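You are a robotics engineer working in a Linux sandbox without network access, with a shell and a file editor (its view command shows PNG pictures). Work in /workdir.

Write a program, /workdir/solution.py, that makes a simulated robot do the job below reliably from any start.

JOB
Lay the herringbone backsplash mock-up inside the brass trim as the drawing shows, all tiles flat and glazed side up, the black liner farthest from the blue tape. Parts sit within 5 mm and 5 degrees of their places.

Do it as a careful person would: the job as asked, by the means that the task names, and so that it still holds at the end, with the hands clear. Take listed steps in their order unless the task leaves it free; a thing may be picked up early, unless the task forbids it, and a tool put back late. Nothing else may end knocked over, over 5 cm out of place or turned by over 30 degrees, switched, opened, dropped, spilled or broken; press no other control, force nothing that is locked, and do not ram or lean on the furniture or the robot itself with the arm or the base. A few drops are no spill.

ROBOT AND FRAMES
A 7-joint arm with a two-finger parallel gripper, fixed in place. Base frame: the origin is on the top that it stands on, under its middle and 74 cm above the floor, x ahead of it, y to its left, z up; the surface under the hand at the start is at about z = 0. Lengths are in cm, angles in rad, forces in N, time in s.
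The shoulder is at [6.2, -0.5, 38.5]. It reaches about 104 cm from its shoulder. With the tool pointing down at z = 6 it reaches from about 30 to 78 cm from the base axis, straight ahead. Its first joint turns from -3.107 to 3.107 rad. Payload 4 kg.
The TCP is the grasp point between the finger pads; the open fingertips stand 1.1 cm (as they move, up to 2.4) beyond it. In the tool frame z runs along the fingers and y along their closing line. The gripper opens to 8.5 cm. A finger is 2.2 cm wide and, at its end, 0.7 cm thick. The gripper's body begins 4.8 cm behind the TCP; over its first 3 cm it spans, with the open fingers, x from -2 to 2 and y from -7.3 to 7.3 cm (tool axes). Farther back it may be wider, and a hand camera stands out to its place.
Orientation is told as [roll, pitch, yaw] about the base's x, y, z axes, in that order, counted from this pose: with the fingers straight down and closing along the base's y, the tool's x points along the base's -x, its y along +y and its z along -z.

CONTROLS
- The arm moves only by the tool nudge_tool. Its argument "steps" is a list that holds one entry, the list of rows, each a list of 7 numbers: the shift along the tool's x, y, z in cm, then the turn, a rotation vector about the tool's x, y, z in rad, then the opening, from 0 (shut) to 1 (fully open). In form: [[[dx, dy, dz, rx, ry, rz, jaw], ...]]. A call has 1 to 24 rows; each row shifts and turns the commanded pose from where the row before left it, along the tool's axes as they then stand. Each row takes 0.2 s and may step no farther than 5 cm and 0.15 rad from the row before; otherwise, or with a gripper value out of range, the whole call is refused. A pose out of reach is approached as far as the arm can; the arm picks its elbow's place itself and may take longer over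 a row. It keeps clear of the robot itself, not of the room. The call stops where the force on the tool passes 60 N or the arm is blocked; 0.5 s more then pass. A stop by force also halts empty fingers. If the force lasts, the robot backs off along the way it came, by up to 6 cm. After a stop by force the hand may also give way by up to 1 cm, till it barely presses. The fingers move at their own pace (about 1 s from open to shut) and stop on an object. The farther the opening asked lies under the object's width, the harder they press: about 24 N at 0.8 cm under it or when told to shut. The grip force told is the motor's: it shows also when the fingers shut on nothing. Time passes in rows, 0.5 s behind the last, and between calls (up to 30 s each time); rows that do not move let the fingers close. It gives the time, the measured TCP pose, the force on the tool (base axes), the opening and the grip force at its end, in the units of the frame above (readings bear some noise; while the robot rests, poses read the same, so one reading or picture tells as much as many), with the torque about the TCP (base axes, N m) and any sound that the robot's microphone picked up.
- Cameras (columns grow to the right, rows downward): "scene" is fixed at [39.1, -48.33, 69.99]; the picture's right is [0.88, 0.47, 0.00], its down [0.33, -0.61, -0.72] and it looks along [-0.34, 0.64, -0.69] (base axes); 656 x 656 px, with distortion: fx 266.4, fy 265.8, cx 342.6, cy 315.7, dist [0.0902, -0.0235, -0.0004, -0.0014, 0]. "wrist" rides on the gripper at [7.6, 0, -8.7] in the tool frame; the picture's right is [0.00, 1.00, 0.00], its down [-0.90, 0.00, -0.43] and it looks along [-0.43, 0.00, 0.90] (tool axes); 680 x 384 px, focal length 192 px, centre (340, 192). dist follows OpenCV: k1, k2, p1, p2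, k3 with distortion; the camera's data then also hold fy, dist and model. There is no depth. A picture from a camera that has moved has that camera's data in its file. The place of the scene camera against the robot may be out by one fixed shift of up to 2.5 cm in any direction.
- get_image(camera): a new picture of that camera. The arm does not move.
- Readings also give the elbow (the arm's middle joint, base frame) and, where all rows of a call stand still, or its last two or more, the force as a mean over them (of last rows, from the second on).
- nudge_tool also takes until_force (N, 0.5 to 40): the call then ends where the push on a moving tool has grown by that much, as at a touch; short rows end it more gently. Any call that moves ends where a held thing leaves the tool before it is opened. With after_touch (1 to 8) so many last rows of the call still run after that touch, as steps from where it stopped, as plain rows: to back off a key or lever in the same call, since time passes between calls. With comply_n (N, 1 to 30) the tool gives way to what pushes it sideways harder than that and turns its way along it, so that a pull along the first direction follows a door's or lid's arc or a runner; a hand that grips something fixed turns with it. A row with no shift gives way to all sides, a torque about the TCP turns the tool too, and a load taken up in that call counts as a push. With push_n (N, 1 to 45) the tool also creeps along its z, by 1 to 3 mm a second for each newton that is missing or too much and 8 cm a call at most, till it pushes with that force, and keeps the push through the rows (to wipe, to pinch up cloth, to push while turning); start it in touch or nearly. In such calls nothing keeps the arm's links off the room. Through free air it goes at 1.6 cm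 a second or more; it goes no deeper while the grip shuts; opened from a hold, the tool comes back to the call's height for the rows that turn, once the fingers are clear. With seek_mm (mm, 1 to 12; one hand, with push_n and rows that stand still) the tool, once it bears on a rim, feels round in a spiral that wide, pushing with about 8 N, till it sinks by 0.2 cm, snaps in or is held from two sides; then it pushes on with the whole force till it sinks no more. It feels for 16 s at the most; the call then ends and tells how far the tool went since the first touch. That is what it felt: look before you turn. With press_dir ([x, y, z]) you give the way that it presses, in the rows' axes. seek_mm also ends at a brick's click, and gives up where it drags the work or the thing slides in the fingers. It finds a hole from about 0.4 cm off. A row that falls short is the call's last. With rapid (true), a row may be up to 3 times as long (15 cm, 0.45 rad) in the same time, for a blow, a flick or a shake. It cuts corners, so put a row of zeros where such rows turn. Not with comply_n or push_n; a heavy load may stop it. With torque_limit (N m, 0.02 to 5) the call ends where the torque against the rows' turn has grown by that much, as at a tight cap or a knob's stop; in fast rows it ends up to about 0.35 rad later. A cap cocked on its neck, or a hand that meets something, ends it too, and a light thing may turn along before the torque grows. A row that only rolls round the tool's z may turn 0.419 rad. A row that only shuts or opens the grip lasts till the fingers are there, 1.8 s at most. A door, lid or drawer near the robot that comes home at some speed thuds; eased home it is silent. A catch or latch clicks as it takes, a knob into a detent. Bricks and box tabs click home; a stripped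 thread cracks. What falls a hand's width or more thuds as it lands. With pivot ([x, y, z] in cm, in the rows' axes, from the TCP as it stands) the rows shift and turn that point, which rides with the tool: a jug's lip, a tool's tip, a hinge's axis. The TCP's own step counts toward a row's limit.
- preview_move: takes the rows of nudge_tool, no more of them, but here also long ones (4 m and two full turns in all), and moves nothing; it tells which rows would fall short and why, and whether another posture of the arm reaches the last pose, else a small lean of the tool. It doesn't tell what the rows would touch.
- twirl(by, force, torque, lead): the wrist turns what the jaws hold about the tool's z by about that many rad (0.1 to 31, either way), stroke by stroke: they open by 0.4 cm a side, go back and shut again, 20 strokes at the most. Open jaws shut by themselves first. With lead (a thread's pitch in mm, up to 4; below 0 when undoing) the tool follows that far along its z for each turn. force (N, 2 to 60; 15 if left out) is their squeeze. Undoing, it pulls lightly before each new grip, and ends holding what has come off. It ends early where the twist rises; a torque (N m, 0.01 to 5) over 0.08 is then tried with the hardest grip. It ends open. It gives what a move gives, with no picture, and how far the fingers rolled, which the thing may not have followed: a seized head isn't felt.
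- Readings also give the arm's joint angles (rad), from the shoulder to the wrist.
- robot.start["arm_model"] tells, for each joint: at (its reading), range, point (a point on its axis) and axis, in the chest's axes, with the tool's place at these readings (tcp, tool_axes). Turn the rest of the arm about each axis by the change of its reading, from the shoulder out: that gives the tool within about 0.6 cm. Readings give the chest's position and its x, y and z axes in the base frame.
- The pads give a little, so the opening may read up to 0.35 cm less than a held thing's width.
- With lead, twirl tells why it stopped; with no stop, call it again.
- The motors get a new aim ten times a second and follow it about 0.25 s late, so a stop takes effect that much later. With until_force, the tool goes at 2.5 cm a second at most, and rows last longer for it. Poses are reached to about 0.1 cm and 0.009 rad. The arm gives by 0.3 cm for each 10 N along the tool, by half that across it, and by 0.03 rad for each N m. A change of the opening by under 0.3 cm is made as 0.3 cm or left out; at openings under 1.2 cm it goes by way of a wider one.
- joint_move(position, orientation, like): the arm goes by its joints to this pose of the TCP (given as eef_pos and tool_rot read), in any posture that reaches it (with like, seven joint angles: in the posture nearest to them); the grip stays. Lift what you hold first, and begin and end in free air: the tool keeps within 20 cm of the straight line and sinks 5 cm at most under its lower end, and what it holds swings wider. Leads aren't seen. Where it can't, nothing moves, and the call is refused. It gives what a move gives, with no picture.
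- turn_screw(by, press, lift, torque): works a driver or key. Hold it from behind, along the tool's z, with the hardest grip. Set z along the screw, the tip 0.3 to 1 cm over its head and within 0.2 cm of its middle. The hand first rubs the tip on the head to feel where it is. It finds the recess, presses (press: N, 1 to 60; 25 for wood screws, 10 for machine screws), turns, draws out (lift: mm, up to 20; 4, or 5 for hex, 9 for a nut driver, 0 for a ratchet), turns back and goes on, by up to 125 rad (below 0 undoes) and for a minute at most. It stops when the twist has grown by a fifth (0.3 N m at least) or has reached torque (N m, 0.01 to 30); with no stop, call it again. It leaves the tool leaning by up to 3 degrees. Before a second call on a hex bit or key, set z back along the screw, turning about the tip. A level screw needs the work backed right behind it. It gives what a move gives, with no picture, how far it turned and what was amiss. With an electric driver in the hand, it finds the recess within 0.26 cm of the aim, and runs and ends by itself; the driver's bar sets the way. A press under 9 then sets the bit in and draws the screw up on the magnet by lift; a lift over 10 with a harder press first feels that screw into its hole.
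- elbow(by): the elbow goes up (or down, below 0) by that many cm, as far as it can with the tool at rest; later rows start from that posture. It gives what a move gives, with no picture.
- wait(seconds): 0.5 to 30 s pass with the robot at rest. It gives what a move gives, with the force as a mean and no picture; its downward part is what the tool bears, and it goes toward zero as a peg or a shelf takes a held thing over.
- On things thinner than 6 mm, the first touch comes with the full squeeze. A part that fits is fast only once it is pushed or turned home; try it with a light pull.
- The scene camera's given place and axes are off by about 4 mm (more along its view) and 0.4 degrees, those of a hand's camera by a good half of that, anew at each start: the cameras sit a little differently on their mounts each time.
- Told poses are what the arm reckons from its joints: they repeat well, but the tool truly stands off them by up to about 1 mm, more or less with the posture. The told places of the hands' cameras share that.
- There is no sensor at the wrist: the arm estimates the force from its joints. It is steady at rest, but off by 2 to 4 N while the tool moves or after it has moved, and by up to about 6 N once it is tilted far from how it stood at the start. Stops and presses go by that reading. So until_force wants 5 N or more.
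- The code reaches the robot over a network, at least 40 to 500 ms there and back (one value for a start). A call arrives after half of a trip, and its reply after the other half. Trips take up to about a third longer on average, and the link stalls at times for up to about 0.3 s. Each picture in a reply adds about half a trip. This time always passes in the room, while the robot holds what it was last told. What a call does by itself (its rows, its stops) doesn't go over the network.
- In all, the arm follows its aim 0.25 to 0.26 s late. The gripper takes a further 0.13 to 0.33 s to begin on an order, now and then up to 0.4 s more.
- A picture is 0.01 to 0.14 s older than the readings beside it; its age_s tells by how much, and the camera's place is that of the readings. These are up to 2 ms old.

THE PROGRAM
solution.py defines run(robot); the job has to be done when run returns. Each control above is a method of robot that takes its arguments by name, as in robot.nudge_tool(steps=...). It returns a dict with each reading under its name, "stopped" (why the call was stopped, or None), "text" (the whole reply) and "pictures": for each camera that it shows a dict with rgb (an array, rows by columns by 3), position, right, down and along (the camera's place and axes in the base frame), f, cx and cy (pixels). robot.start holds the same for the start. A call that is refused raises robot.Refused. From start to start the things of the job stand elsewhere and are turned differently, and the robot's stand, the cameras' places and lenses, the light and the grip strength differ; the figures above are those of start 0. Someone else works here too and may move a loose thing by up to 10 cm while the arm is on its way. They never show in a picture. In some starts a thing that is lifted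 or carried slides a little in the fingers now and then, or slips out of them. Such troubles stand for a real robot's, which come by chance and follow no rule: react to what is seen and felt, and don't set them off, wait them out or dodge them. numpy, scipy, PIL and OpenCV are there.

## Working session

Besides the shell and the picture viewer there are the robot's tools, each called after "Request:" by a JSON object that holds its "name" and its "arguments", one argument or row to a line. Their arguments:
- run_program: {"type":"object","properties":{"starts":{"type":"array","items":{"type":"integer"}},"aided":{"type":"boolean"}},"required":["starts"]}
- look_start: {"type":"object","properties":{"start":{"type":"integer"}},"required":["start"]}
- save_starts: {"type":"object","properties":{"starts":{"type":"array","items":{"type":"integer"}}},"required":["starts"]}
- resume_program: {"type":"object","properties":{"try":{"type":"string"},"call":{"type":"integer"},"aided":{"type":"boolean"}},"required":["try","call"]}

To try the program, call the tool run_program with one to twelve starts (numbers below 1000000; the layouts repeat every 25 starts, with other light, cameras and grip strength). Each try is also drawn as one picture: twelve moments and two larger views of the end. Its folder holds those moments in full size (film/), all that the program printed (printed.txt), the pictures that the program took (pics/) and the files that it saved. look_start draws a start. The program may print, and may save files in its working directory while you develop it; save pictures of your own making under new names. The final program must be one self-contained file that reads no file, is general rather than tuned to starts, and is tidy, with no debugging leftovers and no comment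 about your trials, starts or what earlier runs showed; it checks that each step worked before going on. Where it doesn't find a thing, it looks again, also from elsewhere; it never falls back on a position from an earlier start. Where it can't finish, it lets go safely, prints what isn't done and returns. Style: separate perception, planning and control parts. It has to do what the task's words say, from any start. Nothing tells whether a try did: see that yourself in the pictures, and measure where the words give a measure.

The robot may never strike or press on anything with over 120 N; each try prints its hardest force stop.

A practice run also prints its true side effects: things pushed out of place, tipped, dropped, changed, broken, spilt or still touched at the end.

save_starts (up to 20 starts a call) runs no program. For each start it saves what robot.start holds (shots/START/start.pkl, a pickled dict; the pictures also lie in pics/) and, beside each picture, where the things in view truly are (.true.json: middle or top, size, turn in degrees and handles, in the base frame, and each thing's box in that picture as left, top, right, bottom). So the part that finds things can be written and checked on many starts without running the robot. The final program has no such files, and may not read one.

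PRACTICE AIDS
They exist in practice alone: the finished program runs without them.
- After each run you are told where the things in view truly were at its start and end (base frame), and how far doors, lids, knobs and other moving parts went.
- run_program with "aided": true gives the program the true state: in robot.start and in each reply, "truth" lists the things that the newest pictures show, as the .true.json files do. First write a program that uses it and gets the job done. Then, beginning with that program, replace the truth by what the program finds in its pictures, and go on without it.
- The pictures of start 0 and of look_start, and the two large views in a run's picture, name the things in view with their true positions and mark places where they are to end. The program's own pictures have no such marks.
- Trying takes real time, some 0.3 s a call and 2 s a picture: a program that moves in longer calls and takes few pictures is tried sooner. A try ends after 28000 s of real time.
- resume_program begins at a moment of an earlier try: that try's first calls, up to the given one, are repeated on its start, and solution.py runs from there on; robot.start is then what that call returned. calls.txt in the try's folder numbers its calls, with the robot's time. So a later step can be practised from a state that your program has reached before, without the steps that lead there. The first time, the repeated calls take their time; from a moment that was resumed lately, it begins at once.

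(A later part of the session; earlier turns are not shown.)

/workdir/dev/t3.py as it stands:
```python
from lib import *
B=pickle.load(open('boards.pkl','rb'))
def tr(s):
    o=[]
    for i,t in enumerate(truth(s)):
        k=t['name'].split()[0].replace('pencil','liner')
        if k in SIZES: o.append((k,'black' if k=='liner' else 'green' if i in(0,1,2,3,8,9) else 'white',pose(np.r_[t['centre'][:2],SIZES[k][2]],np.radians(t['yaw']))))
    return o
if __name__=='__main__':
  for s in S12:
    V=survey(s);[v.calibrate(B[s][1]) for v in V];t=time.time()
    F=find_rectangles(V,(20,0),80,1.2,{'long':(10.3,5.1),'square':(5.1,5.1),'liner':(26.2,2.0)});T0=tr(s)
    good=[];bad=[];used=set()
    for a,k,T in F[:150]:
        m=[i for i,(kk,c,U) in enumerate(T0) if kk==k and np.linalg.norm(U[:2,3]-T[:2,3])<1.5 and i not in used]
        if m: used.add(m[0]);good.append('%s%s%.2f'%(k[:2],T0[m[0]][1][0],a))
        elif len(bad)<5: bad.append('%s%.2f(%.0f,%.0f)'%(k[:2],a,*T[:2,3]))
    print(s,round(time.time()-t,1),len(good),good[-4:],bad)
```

```bash
cd /workdir && cat src/z_debug.py; cat dev/lib.py; cat dev/topv.py
```

```text
# ---- development tracing (not part of the final build)
import time as _time, traceback as _tb, pickle as _pk
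_LOG = []
_N = [0, 0]
def _f(x, d=0):
    if isinstance(x, np.ndarray) and x.shape == (4, 4):
        e = np.degrees(Rotation.from_matrix(x[:3, :3]).as_euler('xyz'))
        return '<%.2f %.2f %.2f|%.1f %.1f %.1f>' % (*x[:3, 3], wrap(e[0], 180), e[1], e[2])
    if isinstance(x, np.ndarray): return str(np.round(x, 2).tolist()) if x.size < 13 else 'arr'
    if isinstance(x, Part): return '%s-%s%s' % (x.colour, x.kind, _f(x.pose))
    if isinstance(x, Slot): return 'slot ' + _f(x.place)
    if isinstance(x, Grip): return 'grip%s o%.1f %s' % (_f(x.tool), x.opening, x.final)
    if isinstance(x, (float, np.floating)): return '%.2f' % x
    if isinstance(x, (list, tuple)): return '(' + ', '.join(_f(y) for y in x[:14]) + ')'
    if isinstance(x, (View, Tiler, World, Arm, Scout)): return ''
    if isinstance(x, Shove): return '%s to %s o%.1f' % (_f(x.way), _f(x.path[-1]), x.opening)
    return str(x)[:80]
def note(*a):
    _LOG.append(' '.join(x if isinstance(x, str) else _f(x) for x in a))
def _trace(owner, name, after=None, args=True):
    fn = owner[name] if isinstance(owner, dict) else getattr(owner, name, None)
    if fn is None: return
    def w(*a, **k):
        if not isinstance(owner, dict): note('>' + name, *(a[1:] if args else ()))
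        try: r = fn(*a, **k)
        except Exception as e:
            note('!' + name, repr(e)); raise
        if after: after(r, *a)
        return r
    if isinstance(owner, dict): owner[name] = w
    else: setattr(owner, name, w)
class _Robot:
    def __init__(s, r): s.r, s.start, s.Refused, s.truth = r, r.start, r.Refused, None
    def __getattr__(s, n):
        def w(**k):
            _N[0] += 1
            L = getattr(s.r, n)(**k)
            if n == 'get_image':
                _N[1] += 1; note('  #%d pic %d' % tuple(_N))
                if 'truth' in L: _TRUTH[_N[1]] = L['truth']
            elif 'eef_pos' in L:
                j = L['joint angles']
                note('  #%d %s t%.0f' % (_N[0], n[:5], L['t']), len(k['steps'][0]) if 'steps' in k else '', str(L['eef_pos']), 'F', np.array(L['force']).round(), 'o', L['opening'], 'j %.1f %.1f %.1f %.1f' % (j[2], j[4], j[5], j[6]), ('STOP ' + L['stopped'][:150]) if L['stopped'] else '', 'SOUND ' + str(L['sound']) if L.get('sound') else '')
            return L
        return w
_TRUTH, _VIEWS, _BOARD = {}, [], []
_run = run
def run(robot):
    G = globals()
    for C in (Tiler, Scout):
        for n in vars(C).copy():
            if n[0] != '_' and callable(getattr(C, n)) and n not in _QUIET: _trace(C, n, _AFTER.get(n), n not in ('take_stock', 'refresh', 'read_drawing', 'look_from_above'))
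    _trace(G, 'fit_part', lambda r, v, p, *a: a and note('   fit', between(p.pose, r[0]), r[1]))
    _trace(G, 'calibrate', lambda r, *a: note('=calibrate', r[0], vector_of(r[1]) * [1, 1, 1, 100, 100, 100], r[2]))
    _trace(G, 'register', lambda r, v, b, *a: note('=register', between(b, r)))
    lk = Scout.look
    def look(s):
        v = lk(s); _BOARD[:] = [(s.world.board, s.world.side, [(x.place.kind, x.place.colour, x.place.pose, x.drawn) for x in s.world.slots])] if s.world else []; _VIEWS.append(dict(n=_N[1], call=_N[0], opening=v.opening, mount=s.mount, held=s.arm.held, load=s.arm.load and s.arm.load.kind, board=s.world and s.world.board.copy(), parts=s.world and [(p.kind, p.colour, p.pose.copy()) for p in s.world.parts], grey=s.grey, screens=s.screens)); return v
    Scout.look = look
    t = _time.process_time()
    try: _run(_Robot(robot))
    except Exception: print(_tb.format_exc()[-600:]); note(_tb.format_exc())
    if _BOARD: _pk.dump(_BOARD[0], open('world.pkl', 'wb'))
    note('cpu', _time.process_time() - t)
    open('log.txt', 'w').write('\n'.join(_LOG) + '\n'); _pk.dump((_VIEWS, _TRUTH), open('views.pkl', 'wb'))
_QUIET = ('next_step', 'on_board', 'fit', 'take_up', 'look', 'on_table', 'run', 'look_from', 'choose')
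_AFTER = dict(take_stock=lambda r, s, *a: [note('=part', p) for p in s.world.parts],
              refresh=lambda r, s, *a: note('=seen', len(r)), approach=lambda r, s, p: note('=approach', p, r),
              pick=lambda r, s, *a: note('=held', s.arm.held), check_load=lambda r, s: note('=held', s.arm.held, 'on board', between(r, s.arm.load.pose)),
              fit=None, measure=lambda r, s, p: note('=measured', between(s.world.board, p.pose)), locate=lambda r, s, p: note('=located', r, p),
              inspect=lambda r, s: note('=inspected', ' '.join('%.2f,%.2f%s' % (*-s.world.misfit(x, x.part)[0], '' if x.settled else '!') for x in s.world.slots if x.part)), feel_board=lambda r, s: note('=board z', s.world.board[2, 3]))
import glob,sys,time
from g import *
for _f in sorted(glob.glob('/workdir/src/[a-y]_*.py')): exec(compile(open(_f).read(),_f,'exec'))
S12=[101,102,103,105,106,110,113,114,117,119,122,124]
def survey(s): return [View(p,8.5) for p in pics(f'009_start{s}')[1:]]
def outline(T,size): return apply(T,np.array([(1,1,0),(1,-1,0),(-1,-1,0),(-1,1,0)])*np.r_[size[0]/2,size[1]/2,0])
def draw(v,items,scale=1):
    im=cv2.resize(v.rgb,None,fx=scale,fy=scale,interpolation=cv2.INTER_CUBIC).clip(0,255).astype(np.uint8)
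    for T,size,col in items:
        P=outline(T,size)
        if (local(v.camera,P)[:,2]>1).all(): cv2.polylines(im,[(((v.project(P)+.5)*scale-.5)*16).round().astype(np.int32)],True,col,1,cv2.LINE_AA,4)
    return im
def grid(ims,n):
    while len(ims)%n: ims=ims+[ims[0]*0]
    return np.vstack([np.hstack(ims[i:i+n]) for i in range(0,len(ims),n)])
def runviews(run):
    """{pic number: (View, info)} of a traced run, and the truth by pic number."""
    info,truth=pickle.load(open(f'/workdir/runs/{run}/views.pkl','rb'));P=pics(run)
    return {i['n']:(View(P[i['n']],i['opening'],i['mount'],i['screens']),i) for i in info if i['n']<len(P)},truth
def F(x):
    e=np.degrees(Rotation.from_matrix(x[:3,:3]).as_euler('xyz'));return '<%.2f %.2f %.2f|%.1f %.1f %.1f>'%(*x[:3,3],wrap(e[0],180),e[1],e[2])
# topv.py run call [call ...]: rectified top views of the board from the first picture after each call
from lib import *
V,_=runviews(sys.argv[1]); ims=[]
for c in map(int,sys.argv[2:]):
    v,i=next((v,i) for v,i in V.values() if i['call']>=c); board=i['board']
    a=np.arange(-15,15,0.06);X,Y=np.meshgrid(a,-a[25:-25])
    im=v.sample(v.project(apply(board,np.stack([X,Y,X*0+1.2],-1)))).clip(0,255).astype(np.uint8)
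    for k,col,T in i['parts']:
        P=local(board,outline(T,SIZES[k]))
        for p in P: cv2.circle(im,(int((p[0]+15)/0.06),int((13.5-p[1])/0.06)),2,(255,0,0),-1)
    cv2.putText(im,str(i['call']),(5,20),0,0.7,(255,255,0),2); ims.append(im)
save('a',grid(ims,min(3,len(ims))))
```

```bash
cd /workdir && grep -n -v '^  #\|   fit\|=register' runs/021_start315/log.txt | awk 'NR>150' | cut -c1-170 | sed -n '1,140p'
```

```text
489:=approach green-square<32.96 47.67 1.20|0.0 0.0 144.1> grip<32.96 47.67 2.37|0.0 0.0 54.1> o6.5 True
492:>confirm green-square<32.96 47.67 1.20|0.0 0.0 144.1> 
494:>reach_down green-square<32.95 47.66 1.20|0.0 0.0 143.8> <32.95 47.66 2.37|0.0 0.0 53.8>
497:>confirm green-square<32.95 47.66 1.20|0.0 0.0 143.8> 
502:=held <0.12 0.02 1.16|0.0 0.0 0.0>
503:>lay slot green-square<10.27 -8.58 1.20|0.0 0.0 0.0>
508:>check_load
512:=held <0.26 0.02 1.58|0.0 -2.1 0.0> on board <11.23 -2.70 2.80|-0.1 2.1 0.1>
514:>check_load
518:=held <0.26 0.02 1.58|0.0 -2.1 0.0> on board <10.86 -2.79 2.11|-0.3 -0.1 0.0>
521:>let_go
524:>settle slot green-square<10.27 -8.58 1.20|0.0 0.0 0.0>
525:>measure green-square<28.86 -10.35 2.45|0.0 0.0 -90.0>
536:=measured <10.17 -2.98 1.20|0.0 0.0 0.8>
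537:>shove green-square<28.96 -10.17 2.45|0.0 0.0 -89.2> [-5.59, -0.1, 0.0] to <27.13 -10.27 3.89|0.0 2.9 0.0> o1.9
541:>reach_down green-square<28.96 -10.17 2.45|0.0 0.0 -89.2> <33.26 -10.17 3.89|0.0 2.9 0.0>
545:>measure green-square<23.36 -10.27 2.45|0.0 0.0 -89.2>
556:=measured <10.31 -8.74 1.20|0.0 0.0 0.4>
557:>fetch slot green-square<-10.33 6.88 1.20|0.0 0.0 0.0>
558:>pick green-square<21.88 48.88 1.20|0.0 0.0 7.9>
559:>approach green-square<21.88 48.88 1.20|0.0 0.0 7.9>
566:>refresh
567:=seen 2
568:=approach green-square<21.82 48.87 1.20|0.0 0.0 11.5> grip<21.82 48.87 2.37|0.0 0.0 101.5> o6.5 True
571:>confirm green-square<21.82 48.87 1.20|0.0 0.0 11.5> 
573:>reach_down green-square<21.87 48.81 1.20|0.0 0.0 11.3> <21.87 48.81 2.37|0.0 0.0 101.3>
576:>confirm green-square<21.87 48.81 1.20|0.0 0.0 11.3> 
581:=held <0.08 0.00 1.22|-0.0 -0.0 0.0>
582:>lay slot green-square<-10.33 6.88 1.20|0.0 0.0 0.0>
587:>check_load
591:=held <-0.02 0.00 1.13|0.0 2.7 -0.0> on board <-9.85 7.29 3.26|-0.3 -2.6 90.2>
593:>check_load
597:=held <-0.02 0.00 1.13|0.0 2.7 -0.0> on board <-9.83 7.31 1.70|0.3 -0.2 89.8>
600:>let_go
603:>settle slot green-square<-10.33 6.88 1.20|0.0 0.0 0.0>
604:>measure green-square<38.80 10.34 2.45|0.0 0.0 0.0>
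615:=measured <-10.38 6.84 1.20|0.0 0.0 90.0>
616:>fetch slot white-long<-5.17 4.30 1.20|0.0 0.0 90.0>
617:>pick white-long<45.23 -37.31 1.20|0.0 0.0 66.0>
618:>approach white-long<45.23 -37.31 1.20|0.0 0.0 66.0>
624:>refresh
625:=seen 1
626:=approach white-long<45.21 -37.25 1.20|0.0 0.0 65.8> grip<45.21 -37.25 2.37|0.0 0.0 -114.2> o6.5 True
629:>confirm white-long<45.21 -37.25 1.20|0.0 0.0 65.8> 
631:>reach_down white-long<45.21 -37.24 1.20|0.0 0.0 65.9> <45.21 -37.24 2.37|0.0 0.0 -114.1>
634:>confirm white-long<45.21 -37.24 1.20|0.0 0.0 65.9> 
639:=held <-0.08 0.01 1.18|-0.0 -0.0 0.0>
640:>lay slot white-long<-5.17 4.30 1.20|0.0 0.0 90.0>
645:>check_load
649:=held <-0.08 0.01 1.18|-0.0 -0.0 0.0> on board <-4.62 4.72 3.21|-0.1 0.0 90.2>
651:>check_load
655:=held <-0.08 0.01 1.18|-0.0 -0.0 0.0> on board <-4.63 4.63 2.12|-0.1 0.0 90.3>
658:>let_go
661:>settle slot white-long<-5.17 4.30 1.20|0.0 0.0 90.0>
662:>measure white-long<36.23 5.19 2.45|0.0 0.0 0.0>
673:=measured <-5.22 4.32 1.20|0.0 0.0 88.8>
674:>fetch slot green-long<2.55 1.72 1.20|0.0 0.0 0.0>
675:>pick green-long<8.52 44.89 1.20|0.0 0.0 13.4>
676:>approach green-long<8.52 44.89 1.20|0.0 0.0 13.4>
681:>refresh
682:=seen 2
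683:=approach green-long<8.61 44.97 1.20|0.0 0.0 13.1> grip<8.61 44.97 2.37|0.0 0.0 13.1> o6.5 True
686:>confirm green-long<8.61 44.97 1.20|0.0 0.0 13.1> 
688:>reach_down green-long<8.59 44.97 1.20|0.0 0.0 13.1> <8.59 44.97 2.37|0.0 0.0 13.1>
691:>confirm green-long<8.59 44.97 1.20|0.0 0.0 13.1> 
696:=held <0.03 0.01 1.22|0.0 0.1 0.1>
697:>lay slot green-long<2.55 1.72 1.20|0.0 0.0 0.0>
699:!lay Setback('a part slipped out of the fingers')
700:!fetch Setback('a part slipped out of the fingers')
701:>find_again green-long<8.57 44.96 5.82|0.2 -0.1 13.2>
702:>locate green-long<8.57 44.96 5.82|0.2 -0.1 13.2>
721:=located True green-long<8.58 45.18 1.20|0.0 0.0 12.1>
722:>inspect
723:>look_at_board (2.20, 0.75, -0.75, -2.20)
757:=inspected -0.10,-0.18 -0.12,-0.17 -0.18,-0.08 -0.13,-0.10 -0.09,-0.16 -0.02,-0.19 -0.07,0.00 -0.05,0.03
758:>fetch slot green-long<2.55 1.72 1.20|0.0 0.0 0.0>
759:>pick green-long<8.58 45.18 1.20|0.0 0.0 12.1>
760:>approach green-long<8.58 45.18 1.20|0.0 0.0 12.1>
766:>refresh
767:=seen 2
768:=approach green-long<8.48 45.14 1.20|0.0 0.0 12.0> grip<8.48 45.14 2.37|0.0 0.0 12.0> o6.5 True
771:>confirm green-long<8.48 45.14 1.20|0.0 0.0 12.0> 
773:>reach_down green-long<8.43 45.11 1.20|0.0 0.0 12.1> <8.43 45.11 2.37|0.0 0.0 12.1>
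776:>confirm green-long<8.43 45.11 1.20|0.0 0.0 12.1> 
781:=held <0.07 0.01 1.18|-0.0 0.0 -0.0>
782:>lay slot green-long<2.55 1.72 1.20|0.0 0.0 0.0>
787:>check_load
791:=held <0.07 0.01 1.18|-0.0 0.0 -0.0> on board <3.07 2.02 3.20|-0.1 0.0 0.0>
793:>check_load
797:=held <0.07 0.01 1.18|-0.0 0.0 -0.0> on board <2.99 2.09 2.15|-0.0 -0.0 -0.0>
800:>let_go
803:>settle slot green-long<2.55 1.72 1.20|0.0 0.0 0.0>
804:>measure green-long<33.66 -2.54 2.45|0.0 0.0 -90.0>
815:=measured <2.61 1.72 1.20|0.0 0.0 -0.7>
816:>fetch slot white-long<10.27 -0.85 1.20|0.0 0.0 90.0>
817:>pick white-long<30.89 -18.39 1.20|0.0 0.0 1.6>
818:>approach white-long<30.89 -18.39 1.20|0.0 0.0 1.6>
819:>locate white-long<30.89 -18.39 1.20|0.0 0.0 1.6>
838:=located True white-long<30.83 -18.50 1.20|0.0 0.0 1.8>
839:>locate white-long<30.83 -18.50 1.20|0.0 0.0 1.8>
858:=located True white-long<30.81 -18.49 1.20|0.0 0.0 1.7>
859:>locate white-long<30.81 -18.49 1.20|0.0 0.0 1.7>
878:=located True white-long<30.81 -18.48 1.20|0.0 0.0 1.7>
879:>locate white-long<30.81 -18.48 1.20|0.0 0.0 1.7>
898:=located True white-long<30.80 -18.49 1.20|0.0 0.0 1.6>
899:!approach Setback('a part cannot be gripped')
900:!pick Setback('a part cannot be gripped')
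901:!fetch Setback('a part cannot be gripped')
902:>inspect
903:>look_at_board (2.20, 0.75, -0.75, -2.20)
938:=inspected -0.16,-0.17 -0.12,-0.17 -0.18,-0.08 -0.14,-0.10 -0.10,-0.14 -0.03,-0.19 -0.07,0.00 -0.06,0.03 0.09,0.00
939:>fetch slot white-long<10.27 -0.85 1.20|0.0 0.0 90.0>
940:>pick white-long<30.80 -18.49 1.20|0.0 0.0 1.6>
941:>approach white-long<30.80 -18.49 1.20|0.0 0.0 1.6>
942:>locate white-long<30.80 -18.49 1.20|0.0 0.0 1.6>
961:=located True white-long<30.81 -18.48 1.20|0.0 0.0 1.6>
962:>locate white-long<30.81 -18.48 1.20|0.0 0.0 1.6>
981:=located True white-long<30.79 -18.47 1.20|0.0 0.0 1.6>
982:>locate white-long<30.79 -18.47 1.20|0.0 0.0 1.6>
1001:=located True white-long<30.81 -18.47 1.20|0.0 0.0 1.7>
1002:>locate white-long<30.81 -18.47 1.20|0.0 0.0 1.7>
1021:=located True white-long<30.83 -18.49 1.20|0.0 0.0 1.7>
1022:!approach Setback('a part cannot be gripped')
1023:!pick Setback('a part cannot be gripped')
1024:!fetch Setback('a part cannot be gripped')
1025:>inspect
1026:>look_at_board (2.20, 0.75, -0.75, -2.20)
1061:=inspected -0.15,-0.17 -0.11,-0.17 -0.18,-0.08 -0.14,-0.10 -0.09,-0.14 -0.03,-0.18 -0.07,-0.00 -0.05,0.04 0.09,0.01
1062:>fetch slot white-long<10.27 -0.85 1.20|0.0 0.0 90.0>
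1063:>pick white-long<30.83 -18.49 1.20|0.0 0.0 1.7>
1064:>approach white-long<30.83 -18.49 1.20|0.0 0.0 1.7>
1065:>locate white-long<30.83 -18.49 1.20|0.0 0.0 1.7>
1084:=located True white-long<30.82 -18.48 1.20|0.0 0.0 1.6>
1085:>locate white-long<30.82 -18.48 1.20|0.0 0.0 1.6>
1104:=located True white-long<30.81 -18.48 1.20|0.0 0.0 1.6>
1105:>locate white-long<30.81 -18.48 1.20|0.0 0.0 1.6>
1124:=located True white-long<30.84 -18.48 1.20|0.0 0.0 1.6>
1125:>locate white-long<30.84 -18.48 1.20|0.0 0.0 1.6>
1144:=located True white-long<30.81 -18.48 1.20|0.0 0.0 1.6>
1145:!approach Setback('a part cannot be gripped')
```

View /workdir/runs/021_start315/film.png

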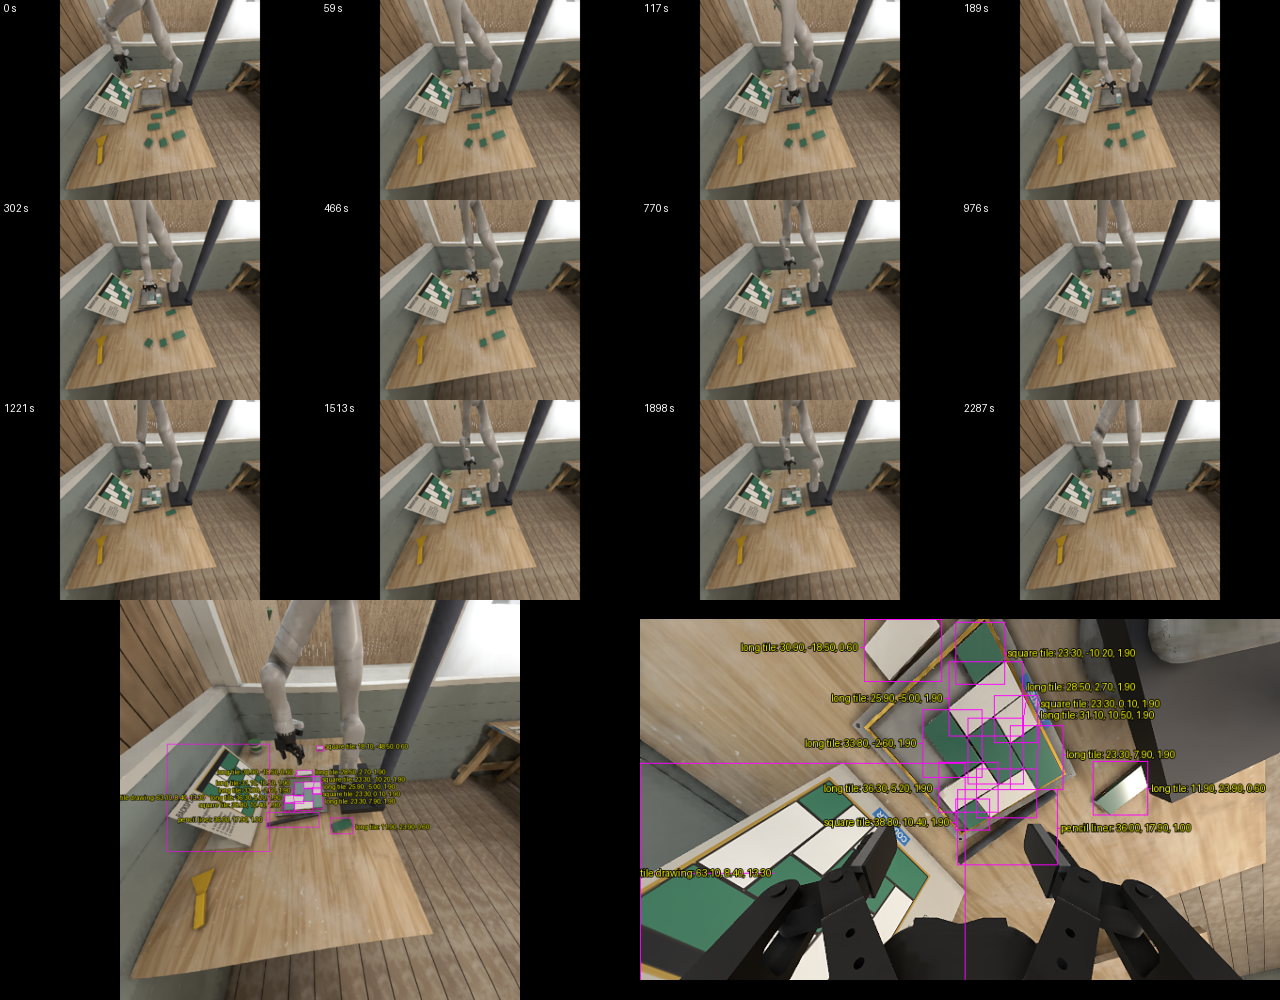

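```bash
cd /workdir && cat dev/t10.py dev/g.py; ls shots | tr '\n' ' '; ls runs | tr '\n' ' '; nproc
```

```text
# offline planner test incl. routes and views
from t3 import *
for s in S12:
    V=survey(s);b,M=B[s];[v.calibrate(M) for v in V]
    D=[d for d in map(find_drawing,V) if d]
    if not D: continue
    sheet,pat=D[0];W=World(b,sheet,pat);W.parts=[Part(*x) for x in tr(s)];o=[];t=time.time()
    W.on_top=np.vstack([W.on_top]+[p.points() for p in W.parts])
    def margin(a,g,op,load=np.zeros((0,3)),h=9.5):
        legs=plan_route(W,a,g,h,op,load);P=np.vstack([hand_points(op),load])
        return round(min(W.clearance(apply(T,P))-50*(not in_reach(T)) for l in legs for T in l).item(),1),len(legs)
    for p in W.parts:
        g=plan_grip(W,p)
        if g is None: o.append('%s(%.0f,%.0f):NONE %s'%(p.kind[:2],*p.pose[:2,3],plan_freeing(W,p) is not None))
        elif not g.final:
            held=between(g.tool,p.pose);r=plan_rest(W,p,held,g.tool)
            o.append('%s(%.0f,%.0f):lean%.2f->%s %s'%(p.kind[:2],*p.pose[:2,3],stance(g.tool)[4],r if r is None else r[:2,3].round().tolist(),margin(g.tool,raised(r,2)@np.linalg.inv(held),5.1,p.at(held).points(3))))
    L=[]
    for sl in W.slots:
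        p=Part(sl.place.kind,sl.place.colour,b@sl.place.pose);held=between(tool_pose((2.5*(p.kind=='liner'),0,2.87+.3*(p.kind=='liner')),0),pose((0,0,SIZES[p.kind][2])))
        pl=plan_put_down(W,sl,p,held);lane=pl[1,3]-sl.place.pose[1,3]
        if lane>.1:
            sh=plan_shove(W,p.at(b@pl),-b[:3,1],lane);L.append('%.1f/%s'%(lane,sh and round(stance(sh.path[-1])[4],2)))
        vs=plan_views(W,p,b@pl@np.linalg.inv(held))
        if len(vs)<2 or np.linalg.norm((vs[0]@CAMERA-vs[1]@CAMERA)[:3,3])<10: L.append('VIEWS %s %d'%(p.kind,len(vs)))
        W.parts.append(p)
    print(s,round(time.time()-t,1),o,L)
import numpy as np,cv2,pickle,json
def proj(p,P):
    P=np.asarray(P,float)-np.asarray(p['position'])
    x=P@np.asarray(p['right']);y=P@np.asarray(p['down']);z=P@np.asarray(p['along'])
    z=np.where(z>1e-3,z,np.nan)
    x=x/z;y=y/z
    if 'dist' in p:
        k1,k2,p1,p2,k3=p['dist'];r=x*x+y*y
        r=np.where(r<3.5,r,np.nan)
        s=1+k1*r+k2*r*r+k3*r**3
        x,y=x*s+2*p1*x*y+p2*(r+2*x*x),y*s+p1*(r+2*y*y)+2*p2*x*y
    return np.stack([p['cx']+p['f']*x,p['cy']+p.get('fy',p['f'])*y],-1)
def top(p,c,half,res,z):
    n=int(2*half/res);a=(np.arange(n)+.5)*res-half
    X,Y=np.meshgrid(c[0]-a,c[1]-a,indexing='ij')
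    uv=np.nan_to_num(proj(p,np.stack([X,Y,X*0+z],-1)),nan=-100).astype(np.float32)
    return cv2.remap(p['rgb'],uv[...,0],uv[...,1],cv2.INTER_CUBIC)
def start(s): return pickle.load(open(f'/workdir/shots/{s}/start.pkl','rb'))
def save(n,im): cv2.imwrite('/workdir/view/'+n+'.png',im[:,:,::-1] if im.ndim==3 else im)
import glob,os
def load(f):
    p=json.load(open(f[:-4]+'.json')); p['rgb']=cv2.imread(f)[:,:,::-1].copy(); return p
def pics(run): return [load(f) for f in sorted(glob.glob(f'/workdir/runs/{run}/pics/*_wrist.png'))]
def truth(s): return json.load(open(f'/workdir/shots/{s%25}/pics/000_scene.true.json'))['things']
0 1 10 11 12 13 14 15 16 17 18 19 2 20 21 22 23 24 25 26 27 3 4 5 50 51 52 6 7 8 9 002_start1 004_start0 006_start0 007_start0 008_start0 009_start101 009_start102 009_start103 009_start105 009_start106 009_start110 009_start113 009_start114 009_start117 009_start119 009_start122 009_start124 010_start104 011_start104 012_start100 012_start104 012_start117 013_start100 013_start104 013_start117 014_start104 015_start104 016_start103 016_start110 016_start114 017_start201 017_start202 017_start205 017_start206 017_start207 017_start208 017_start209 017_start211 017_start212 017_start213 018_start209 019_start208 020_start100 021_start302 021_start308 021_start309 021_start315 021_start316 021_start318 021_start319 021_start320 021_start321 021_start323 2
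```

```bash
cd /workdir && grep -n -v '^  #\|   fit\|=register' runs/021_start308/log.txt | cut -c1-170 | sed -n '18,75p'
```

```text
40:=part white-long<29.26 -53.47 1.20|0.0 0.0 77.9>
41:=part black-liner<25.47 17.50 2.00|0.0 0.0 175.5>
42:=part white-long<11.92 -20.51 1.20|0.0 0.0 26.6>
43:>feel_board
49:=board z 1.25
50:>fetch slot green-long<-7.75 -8.58 1.20|0.0 0.0 0.0>
51:>pick green-long<38.49 25.72 1.20|0.0 0.0 156.9>
52:>approach green-long<38.49 25.72 1.20|0.0 0.0 156.9>
57:>refresh
58:=seen 2
59:=approach green-long<38.33 25.72 1.20|0.0 0.0 157.1> grip<38.33 25.72 2.37|0.0 0.0 -22.9> o6.5 True
62:>confirm green-long<38.33 25.72 1.20|0.0 0.0 157.1> 
64:>reach_down green-long<38.28 25.73 1.20|0.0 0.0 157.3> <38.28 25.73 2.37|0.0 0.0 -22.7>
67:>confirm green-long<38.28 25.73 1.20|0.0 0.0 157.3> 
72:=held <-0.08 0.01 1.15|0.0 -0.2 -0.0>
73:>lay slot green-long<-7.75 -8.58 1.20|0.0 0.0 0.0>
77:>check_load
81:=held <-0.08 0.01 1.15|0.0 -0.2 -0.0> on board <-6.87 -1.58 3.21|-0.2 -0.1 -179.8>
83:>check_load
87:=held <-0.08 0.01 1.15|0.0 -0.2 -0.0> on board <-6.78 -1.52 1.44|-0.1 -0.1 -179.9>
90:>let_go
93:>settle slot green-long<-7.75 -8.58 1.20|0.0 0.0 0.0>
94:>measure green-long<30.02 7.30 2.45|0.0 0.0 90.1>
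105:=measured <-7.34 -2.00 1.20|0.0 0.0 180.0>
106:>shove green-long<30.09 7.29 2.45|0.0 0.0 90.0> [-6.57, 0.4, -0.0] to <27.35 7.70 3.43|0.0 5.7 0.1> o6.0
110:>reach_down green-long<30.09 7.29 2.45|0.0 0.0 90.0> <34.43 7.30 3.43|0.0 5.7 0.1>
114:>measure green-long<23.52 7.70 2.45|0.0 0.0 90.0>
125:!measure Setback('a part is not where it was put')
126:!settle Setback('a part is not where it was put')
127:>find_again green-long<23.35 8.05 2.45|0.0 0.0 93.4>
128:>locate green-long<23.35 8.05 2.45|0.0 0.0 93.4>
147:=located True green-long<23.51 4.60 2.45|0.0 0.0 92.1>
148:>pick green-long<23.51 4.60 2.45|0.0 0.0 92.1>
149:>approach green-long<23.51 4.60 2.45|0.0 0.0 92.1>
150:>locate green-long<23.51 4.60 2.45|0.0 0.0 92.1>
169:=located True green-long<23.47 4.58 2.45|0.0 0.0 92.1>
170:>shove green-long<23.47 4.58 2.45|0.0 0.0 92.1> [1.0, 0.04, 0.0] to <21.39 4.51 4.21|0.0 20.1 2.1> o6.0
174:>reach_down green-long<23.47 4.58 2.45|0.0 0.0 92.1> <19.89 4.45 4.21|0.0 20.1 2.1>
181:>refresh
182:=seen 0
183:>confirm green-long<24.47 4.62 2.45|0.0 0.0 92.1> 
185:=approach green-long<24.51 4.69 2.45|0.0 0.0 91.6> grip<24.49 5.44 3.82|0.0 21.5 91.6> o5.5 False
188:>confirm green-long<24.51 4.69 2.45|0.0 0.0 91.6> 
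190:>reach_down green-long<24.51 4.78 2.45|0.0 0.0 91.9> <24.49 5.54 3.82|0.0 21.5 91.9>
193:>confirm green-long<24.51 4.78 2.45|0.0 0.0 91.9> 
198:=held <-0.08 -0.00 1.55|0.0 21.4 0.1>
199:>set_aside
204:>check_load
208:=held <-0.08 -0.00 1.55|0.0 21.4 0.1> on board <-27.33 2.24 1.94|-0.0 -0.1 133.6>
210:>let_go
213:>inspect
214:>look_at_board (2.20, 0.75, -0.75, -2.20)
231:=inspected 
232:>fetch slot green-long<-7.75 -8.58 1.20|0.0 0.0 0.0>
233:>pick green-long<34.27 26.87 1.20|0.0 0.0 43.5>
234:>approach green-long<34.27 26.87 1.20|0.0 0.0 43.5>
239:>refresh
240:=seen 2
```

```bash
cd /workdir && cat src/b_view.py src/d_things.py
```

```text
# ----------------------------------------------------------------------------- perception

class View:
    """A wrist picture with its camera's pose and a mask of what is not hidden."""

    def __init__(self, picture, opening, mount=np.eye(4), screens=()):
        self.rgb = picture["rgb"].astype(np.float32)
        self.focal = picture["f"]
        self.centre = np.array([picture["cx"], picture["cy"]]) - 0.5
        self.told = pose(picture["position"])
        axes = np.array([picture["right"], picture["down"], picture["along"]]).T
        self.told[:3, :3] = Rotation.from_matrix(axes).as_matrix()
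        self.tool = self.told @ np.linalg.inv(CAMERA)
        self.opening = opening
        self.calibrate(mount, screens)

    def calibrate(self, mount, screens=()):
        """Applies the camera's mounting error and masks the gripper, the stand and the screens."""
        self.camera = self.told @ mount
        self.hidden = np.zeros(self.rgb.shape[:2], np.uint8)
        for piece in gripper_pieces(self.opening):
            self.hide(apply(self.tool, piece), 5)
        for points in [box_points(low, high, 4) for low, high in STAND] + list(screens):
            self.hide(points, 2)

    def hide(self, points, margin):
        points = points[local(self.camera, points)[:, 2] > 1]
        if len(points):
            hull = cv2.convexHull(self.project(points).round().astype(np.int32))
            cv2.fillConvexPoly(self.hidden, hull, 1)
            cv2.polylines(self.hidden, [hull], True, 1, 2 * margin)

    def without(self, parts):
        """The same view with these parts masked."""
        other = copy.copy(self)
        other.hidden = self.hidden.copy()
        for part in parts:
            other.hide(part.points(3), 1)
        return other

    def blind_to(self, outlines):
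        """The same view with these outlines masked."""
        other = copy.copy(self)
        other.hidden = self.hidden.copy()
        for outline in outlines:
            if local(self.camera, outline)[:, 2].min() > 1:
                cv2.polylines(other.hidden, [self.project(outline).round().astype(np.int32)], True, 1, 2)
        return other

    def project(self, points, camera=None):
        seen = local(self.camera if camera is None else camera, points)
        return seen[..., :2] / np.maximum(seen[..., 2:], 0.01) * self.focal + self.centre

    def sees(self, pixels):
        height, width = self.hidden.shape
        column = np.clip(pixels[..., 0], 0, width - 1).round().astype(int)
        row = np.clip(pixels[..., 1], 0, height - 1).round().astype(int)
        inside = (column > 2) & (column < width - 3) & (row > 2) & (row < height - 3)
        return inside & (self.hidden[row, column] == 0)

    def sample(self, pixels):
        maps = np.clip(pixels, -9, 9999).astype(np.float32).reshape(-1, pixels.shape[-2], 2)
        colours = cv2.remap(self.rgb, maps, None, cv2.INTER_CUBIC, borderMode=cv2.BORDER_REPLICATE)
        return np.maximum(colours, 0).reshape(*pixels.shape[:-1], 3)

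    def colours(self, points):
        """Colours at these points, NaN where hidden or seen at a grazing angle."""
        pixels = self.project(points)
        rays = self.camera[:3, 3] - points
        steep = rays[..., 2] > 0.5 * np.linalg.norm(rays, axis=-1)
        return np.where((steep & self.sees(pixels))[..., None], self.sample(pixels), np.nan)


def tones(rgb):
    """Warmth, greenness and lightness, on a logarithmic scale so that exposure drops out."""
    red, green, blue = np.moveaxis(np.log(rgb + 20), -1, 0)
    return np.stack([red - blue, green - red, (red + green + blue) / 3], -1)


def median_colours(views, points):
    """The median colour of points over all views that see them, NaN where none does."""
    stack = np.sort([view.colours(points) for view in views], axis=0)
    count = np.isfinite(stack).sum(0, keepdims=True)
    middle = [np.take_along_axis(stack, np.maximum(index, 0), 0)[0] for index in ((count - 1) // 2, count // 2)]
    return (middle[0] + middle[1]) / 2


def against_wood(across, along):
    """Contrast of a thing on the table, from the steps in tone across and along its edge."""
    colour = across[..., 0] - across[..., 1] - along[..., 0] - along[..., 1]
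    return np.maximum(colour, 0) + 0.3 * np.maximum(np.abs(across[..., 2]) - along[..., 2], 0)


def against_anything(across, along):
    return np.maximum(np.abs(across) - along, 0).sum(-1)


def find_rectangles(views, centre, half, z, shapes, cell=0.3, contrast=against_wood):
    """Searches a top view for rectangles of the given sizes that stand out on all sides.

    Returns (score, name, pose), best first. A score of 1 is a clear outline all round.
    """
    count = 2 * int(half / cell) + 1
    offsets = (np.arange(count) - count // 2) * cell
    x, y = np.meshgrid(centre[0] + offsets, centre[1] + offsets)
    top = tones(median_colours(views, np.stack([x, y, np.full_like(x, z)], -1))).astype(np.float32)
    middle, size = (count // 2, count // 2), (count, count)
    best = {name: (np.zeros(size, np.float32), np.zeros(size)) for name in shapes}
    for degrees in range(0, 180, 3):
        turn = cv2.getRotationMatrix2D(middle, degrees, 1)
        turned = cv2.warpAffine(top, turn, size, borderValue=(np.nan,) * 3)
        edges = edge_maps(turned, contrast)
        for name, shape in shapes.items():
            score = cv2.warpAffine(outline_score(edges, np.array(shape) / 2, cell), turn, size,
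                                   flags=cv2.INTER_LINEAR | cv2.WARP_INVERSE_MAP)
            scores, angles = best[name]
            angles[score > scores] = np.radians(degrees)
            np.maximum(scores, score, out=scores)
    found = []
    for name, (scores, angles) in best.items():
        peaks = (scores > 0.42) & (scores == cv2.dilate(scores, np.ones((9, 9), np.uint8)))
        found += [(float(scores[i, j]), name, pose((x[i, j], y[i, j], z), angles[i, j])) for i, j in np.argwhere(peaks)]
    return sorted(found, key=lambda item: -item[0])


def edge_maps(top, contrast):
    """For each outward direction, how much each pixel looks like the edge of a thing."""
    steps = [np.roll(top, -2, 1 - axis) - np.roll(top, 2, 1 - axis) for axis in (0, 1)]
    return {(axis, sign): np.nan_to_num(np.tanh(contrast(sign * steps[axis], np.abs(steps[1 - axis])) / 0.2), nan=0.4)
            for axis, sign in itertools.product((0, 1), (1, -1))}


def outline_score(edges, half, cell):
    """Halfway between the mean and the weakest of the 5 cm stretches of a rectangle's outline."""
    stretches = []
    for (axis, sign), strength in edges.items():
        count = max(1, round(half[1 - axis] / 2.5))
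        length = 2 * half[1 - axis] / count
        strength = cv2.blur(strength, (1, 2 * int(0.4 * length / cell) + 1)[::1 - 2 * axis])
        for along in (np.arange(count) + 0.5) * length - half[1 - axis]:
            shift = np.round(np.array([sign * half[axis], along])[::1 - 2 * axis] / cell).astype(int)
            stretches.append(np.roll(strength, -shift, (1, 0)))
    return (sum(stretches) / len(stretches) + np.minimum.reduce(stretches)) / 2


def frame_outlines(view):
    """Corner pixels of the four-sided patches of ochre and green in a view, clockwise."""
    warmth, greenness, _ = np.moveaxis(tones(cv2.GaussianBlur(view.rgb, (0, 0), 0.6)), -1, 0)
    for level in (0.35, 0.25, 0.45, 0.15, 0.55):
        mask = ((warmth > level) | (greenness > 0.25)).astype(np.uint8)
        for contour in cv2.findContours(mask, cv2.RETR_LIST, cv2.CHAIN_APPROX_SIMPLE)[0]:
            hull = cv2.convexHull(contour)
            if cv2.contourArea(hull) > 4000:
                corners = cv2.approxPolyDP(hull, 0.02 * cv2.arcLength(hull, True), True)[:, 0]
                if len(corners) == 4:
                    yield corners


def find_drawing(view):
    """The pose of the drawing and the tiles that it shows, or None."""
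    corners = rectangle(FRAME_HALF)
    heights = FRAME_HEIGHT + corners[:, 1] * np.sin(SHEET_TILT)
    eye = view.camera[:3, 3]
    for outline, first in itertools.product(list(frame_outlines(view)), range(4)):
        rays = np.c_[(np.roll(outline, first, 0) - view.centre) / view.focal, np.ones(4)] @ view.camera[:3, :3].T
        points = eye + rays * ((heights - eye[2]) / np.minimum(rays[:, 2], -0.01))[:, None]
        right = points[1] + points[2] - points[0] - points[3]
        sheet = pose(points.mean(0), np.arctan2(right[1], right[0]), 0, SHEET_TILT)
        if np.abs(apply(sheet, corners) - points).max() < 2.5:
            sheet, support = fit_body([view], sheet, lambda _: box_edges(FRAME_HALF, np.zeros(3), 0, None, brass_edge, 1),
                                      (2, 2, 2, 0.05, 0.02, 0.05), (6, 3, 2))
            pattern = read_pattern(view, sheet) if share(support) > 0.6 else None
            if pattern:
                return sheet, pattern
    return None


def read_pattern(view, sheet):
    """The drawing's tiles as (colour, cells), or None if they do not add up to the stock."""
    def look(cell, x, y):
        x, y = np.meshgrid((cell[0] - COLUMNS // 2) * DRAWN_CELL + x, DRAWN_BOTTOM + (cell[1] + 0.5) * DRAWN_CELL + y)
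        return tones(view.sample(view.project(apply(sheet, np.stack([x, y, 0 * x], -1)))))

    patch, crossing = np.linspace(-1.5, 1.5, 7), np.linspace(-1.4, 1.4, 29) + DRAWN_CELL / 2
    cells = list(itertools.product(range(COLUMNS), range(ROWS)))
    colour = {cell: "green" if np.median(look(cell, patch, patch)[..., 1]) > 0.2 else "white" for cell in cells}
    joints = []
    for cell, axis in itertools.product(cells, (0, 1)):
        other = (cell[0] + 1 - axis, cell[1] + axis)
        if colour.get(other) == colour[cell]:
            lightness = look(cell, *(crossing, patch)[::1 - 2 * axis])[..., 2].mean(axis)
            joints.append((np.median(lightness) - lightness.min(), cell, other))
    pairs = [joint[1:] for joint in sorted(joints)[:sum(n for (kind, _), n in STOCK.items() if kind == "long")]]
    paired = [cell for pair in pairs for cell in pair]
    pattern = [(colour[tile[0]], tile) for tile in pairs + [(cell,) for cell in cells if cell not in paired]]
    kinds = [("long" if len(tile) == 2 else "square", name) for name, tile in pattern] + [("liner", "black")]
    complete = len(set(paired)) == len(paired) and all(kinds.count(key) == count for key, count in STOCK.items())
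    return pattern if complete else None


def easel_frame(sheet):
    return pose((*sheet[:2, 3], 0), yaw_of(sheet))


def easel_points(sheet):
    points = box_points(*EASEL, 5)
    points[:, 1] = np.maximum(points[:, 1], EASEL[0][1] + points[:, 2] / np.tan(SHEET_TILT))
    return apply(easel_frame(sheet), points)


def adjoining(part, edge, depth, neighbours):
    """Which of an edge's points have a neighbour beside them at this depth under the part's top."""
    beside = apply(part.pose, edge.points * (1, 1, 0) + 0.4 * edge.outward - (0, 0, depth))
    return np.any([box_distance(local(other.pose, beside), *other.box) < 0 for other in neighbours], axis=0)


def tile_edges(tile, eye, neighbours):
    """A tile's outline: its top edges, but on the sides that face the eye the lower border of the glaze,
    unless a neighbour hides it."""
    edges = box_edges(np.array(tile.box[1][:2]) - BEVEL, eye, 0.0, -GLAZE[tile.colour], face_edge)
    for edge in edges:
        jointed = adjoining(tile, edge, 0.4, neighbours)
        if np.sum(jointed) > 3:
            edge.points, edge.response = edge.points[jointed] * (1, 1, 0), joint_edge
        elif tile.colour == "white":
            edge.response = white_edge
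        elif edge.points[0, 2] < 0:
            edge.response = green_edge
    return edges


def liner_edges(liner, eye, neighbours):
    """The liner's outline: the crest of its round top, but on the sides that face the eye its foot,
    or the top of the tiles that hide the foot."""
    length, width, height = SIZES["liner"]
    radius = width / 2
    edges = box_edges((length / 2, radius), eye, -BEVEL, -height, any_edge)
    for edge in edges:
        side = edge.outward[1]
        if side and side * eye[1] < radius:
            rise = np.arctan2(radius - side * eye[1], eye[2] + radius)
            edge.points[:, 1:] = side * radius * np.cos(rise), radius * (np.sin(rise) - 1)
        elif side and np.mean(adjoining(liner, edge, height - 0.6, neighbours)) > 0.5:
            edge.points[:, 1:] = side * (radius + 0.1), SIZES["long"][2] - height
    return edges


def fit_part(views, part, spread=(0.6, 0.6, 0, 0, 0, 0.08), reaches=(5, 3, 2), neighbours=()):
    """The part's pose fitted to its edges, and how well its worst side in view is borne out."""
    def edges_of(eye):
        return (liner_edges if part.kind == "liner" else tile_edges)(part, eye, neighbours)

    fitted, support = fit_body(views, part.pose, edges_of, spread, reaches)
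    agreeing, in_view = support.reshape(-1, 4, 2).sum(0).T
    shares = agreeing[in_view > 3] / in_view[in_view > 3]
    return fitted, float(0.7 * shares.min() + 0.3 * shares.mean()) if len(shares) > 1 else 0.0


def board_grey(views, board):
    """The tones of the bare board, which serve as the neutral reference."""
    points = apply(board, box_points((-10, -8, 0), (10, 8, 0), 1))[None]
    return np.nanmedian(tones(median_colours(views, points))[0], 0)


def colour_of(views, part, grey):
    """The colour of a part's face, going by its greenest and darkest spots since glare spoils the rest."""
    points = apply(part.pose, box_points(*np.array(part.box) * (0.85, 0.7, 0), 0.5))[None]
    faces = [tones(view.colours(points))[0] - grey for view in views]
    faces = [face[np.isfinite(face[:, 0])] for face in faces]
    faces = [face for face in faces if len(face) > 12]
    if not faces:
        return None
    if part.kind == "liner":
        return "black" if min(np.percentile(face[:, 2], 20) for face in faces) < -0.2 else None
    return "green" if max(np.percentile(face[:, 1], 85) for face in faces) > 0.1 else "white"


def find_parts(views, centre, half, grey, is_free):
    """The parts that lie on the table round centre, the clearest first. is_free(part) tells
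    whether a part could lie there at all."""
    shapes = {"long": SIZES["long"][:2], "square": SIZES["square"][:2], "liner": (26.2, 2.0)}
    parts = []
    for score, kind, T in find_rectangles(views, centre, half, SIZES["long"][2], shapes):
        part = Part(kind, None, raised(T, SIZES[kind][2] - T[2, 3]))
        if score < 0.55 or not is_free(part) or any(other.distance(part.points(1)).min() < -0.6 for other in parts):
            continue
        part.colour = colour_of(views, part, grey)
        if part.colour:
            part.pose, support = fit_part(views, part)
            if support > 0.2:
                parts.append(part)
    return parts


def fit_anyhow(views, part, others):
    """The pose of a part that may lie askew on other things, and how well it is borne out."""
    return fit_part(views, part, (0.4, 0.4, 0.3, 0.03 if part.kind == "liner" else 0.08, 0.06, 0.04), (6, 3, 2), others)


def find_stray(views, part, others, board, grey):
    """The pose of a part that has fallen somewhere near where it was, perhaps onto the board or
    onto other parts; or None."""
    known = [apply(other.pose, rectangle(other.box[1])) for other in others]
    known += [apply(board, rectangle(BOARD_HALF))] + [trim_outline(board, out, TRIM_HEIGHT) for out in (0, TRIM_WIDTH)]
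    blind, (length, width, height) = views[0].blind_to(known), SIZES[part.kind]
    spots = [spot for level in np.arange(5) * 0.62 for spot in find_rectangles(
        [blind], part.pose[:2, 3], 12 + length / 2, level + height, {part.kind: (length, width)}, 0.15, against_anything)[:4]]
    options = [(0.0, None)]
    for score, _, T in sorted(spots, key=lambda spot: -spot[0])[:10]:
        T, support = fit_anyhow(views, part.at(T), others)
        new = all(np.linalg.norm(T[:3, 3] - other.pose[:3, 3]) > 0.8 for other in others)
        solid = all(box_distance(local(other.pose, part.at(T).points(0.6)), *other.box).min() > -0.45 for other in others)
        if new and solid and support > 0.4 and colour_of(views, part.at(T), grey) == part.colour:
            options.append((score + support, T))
    return max(options, key=lambda option: option[0])[1]
```

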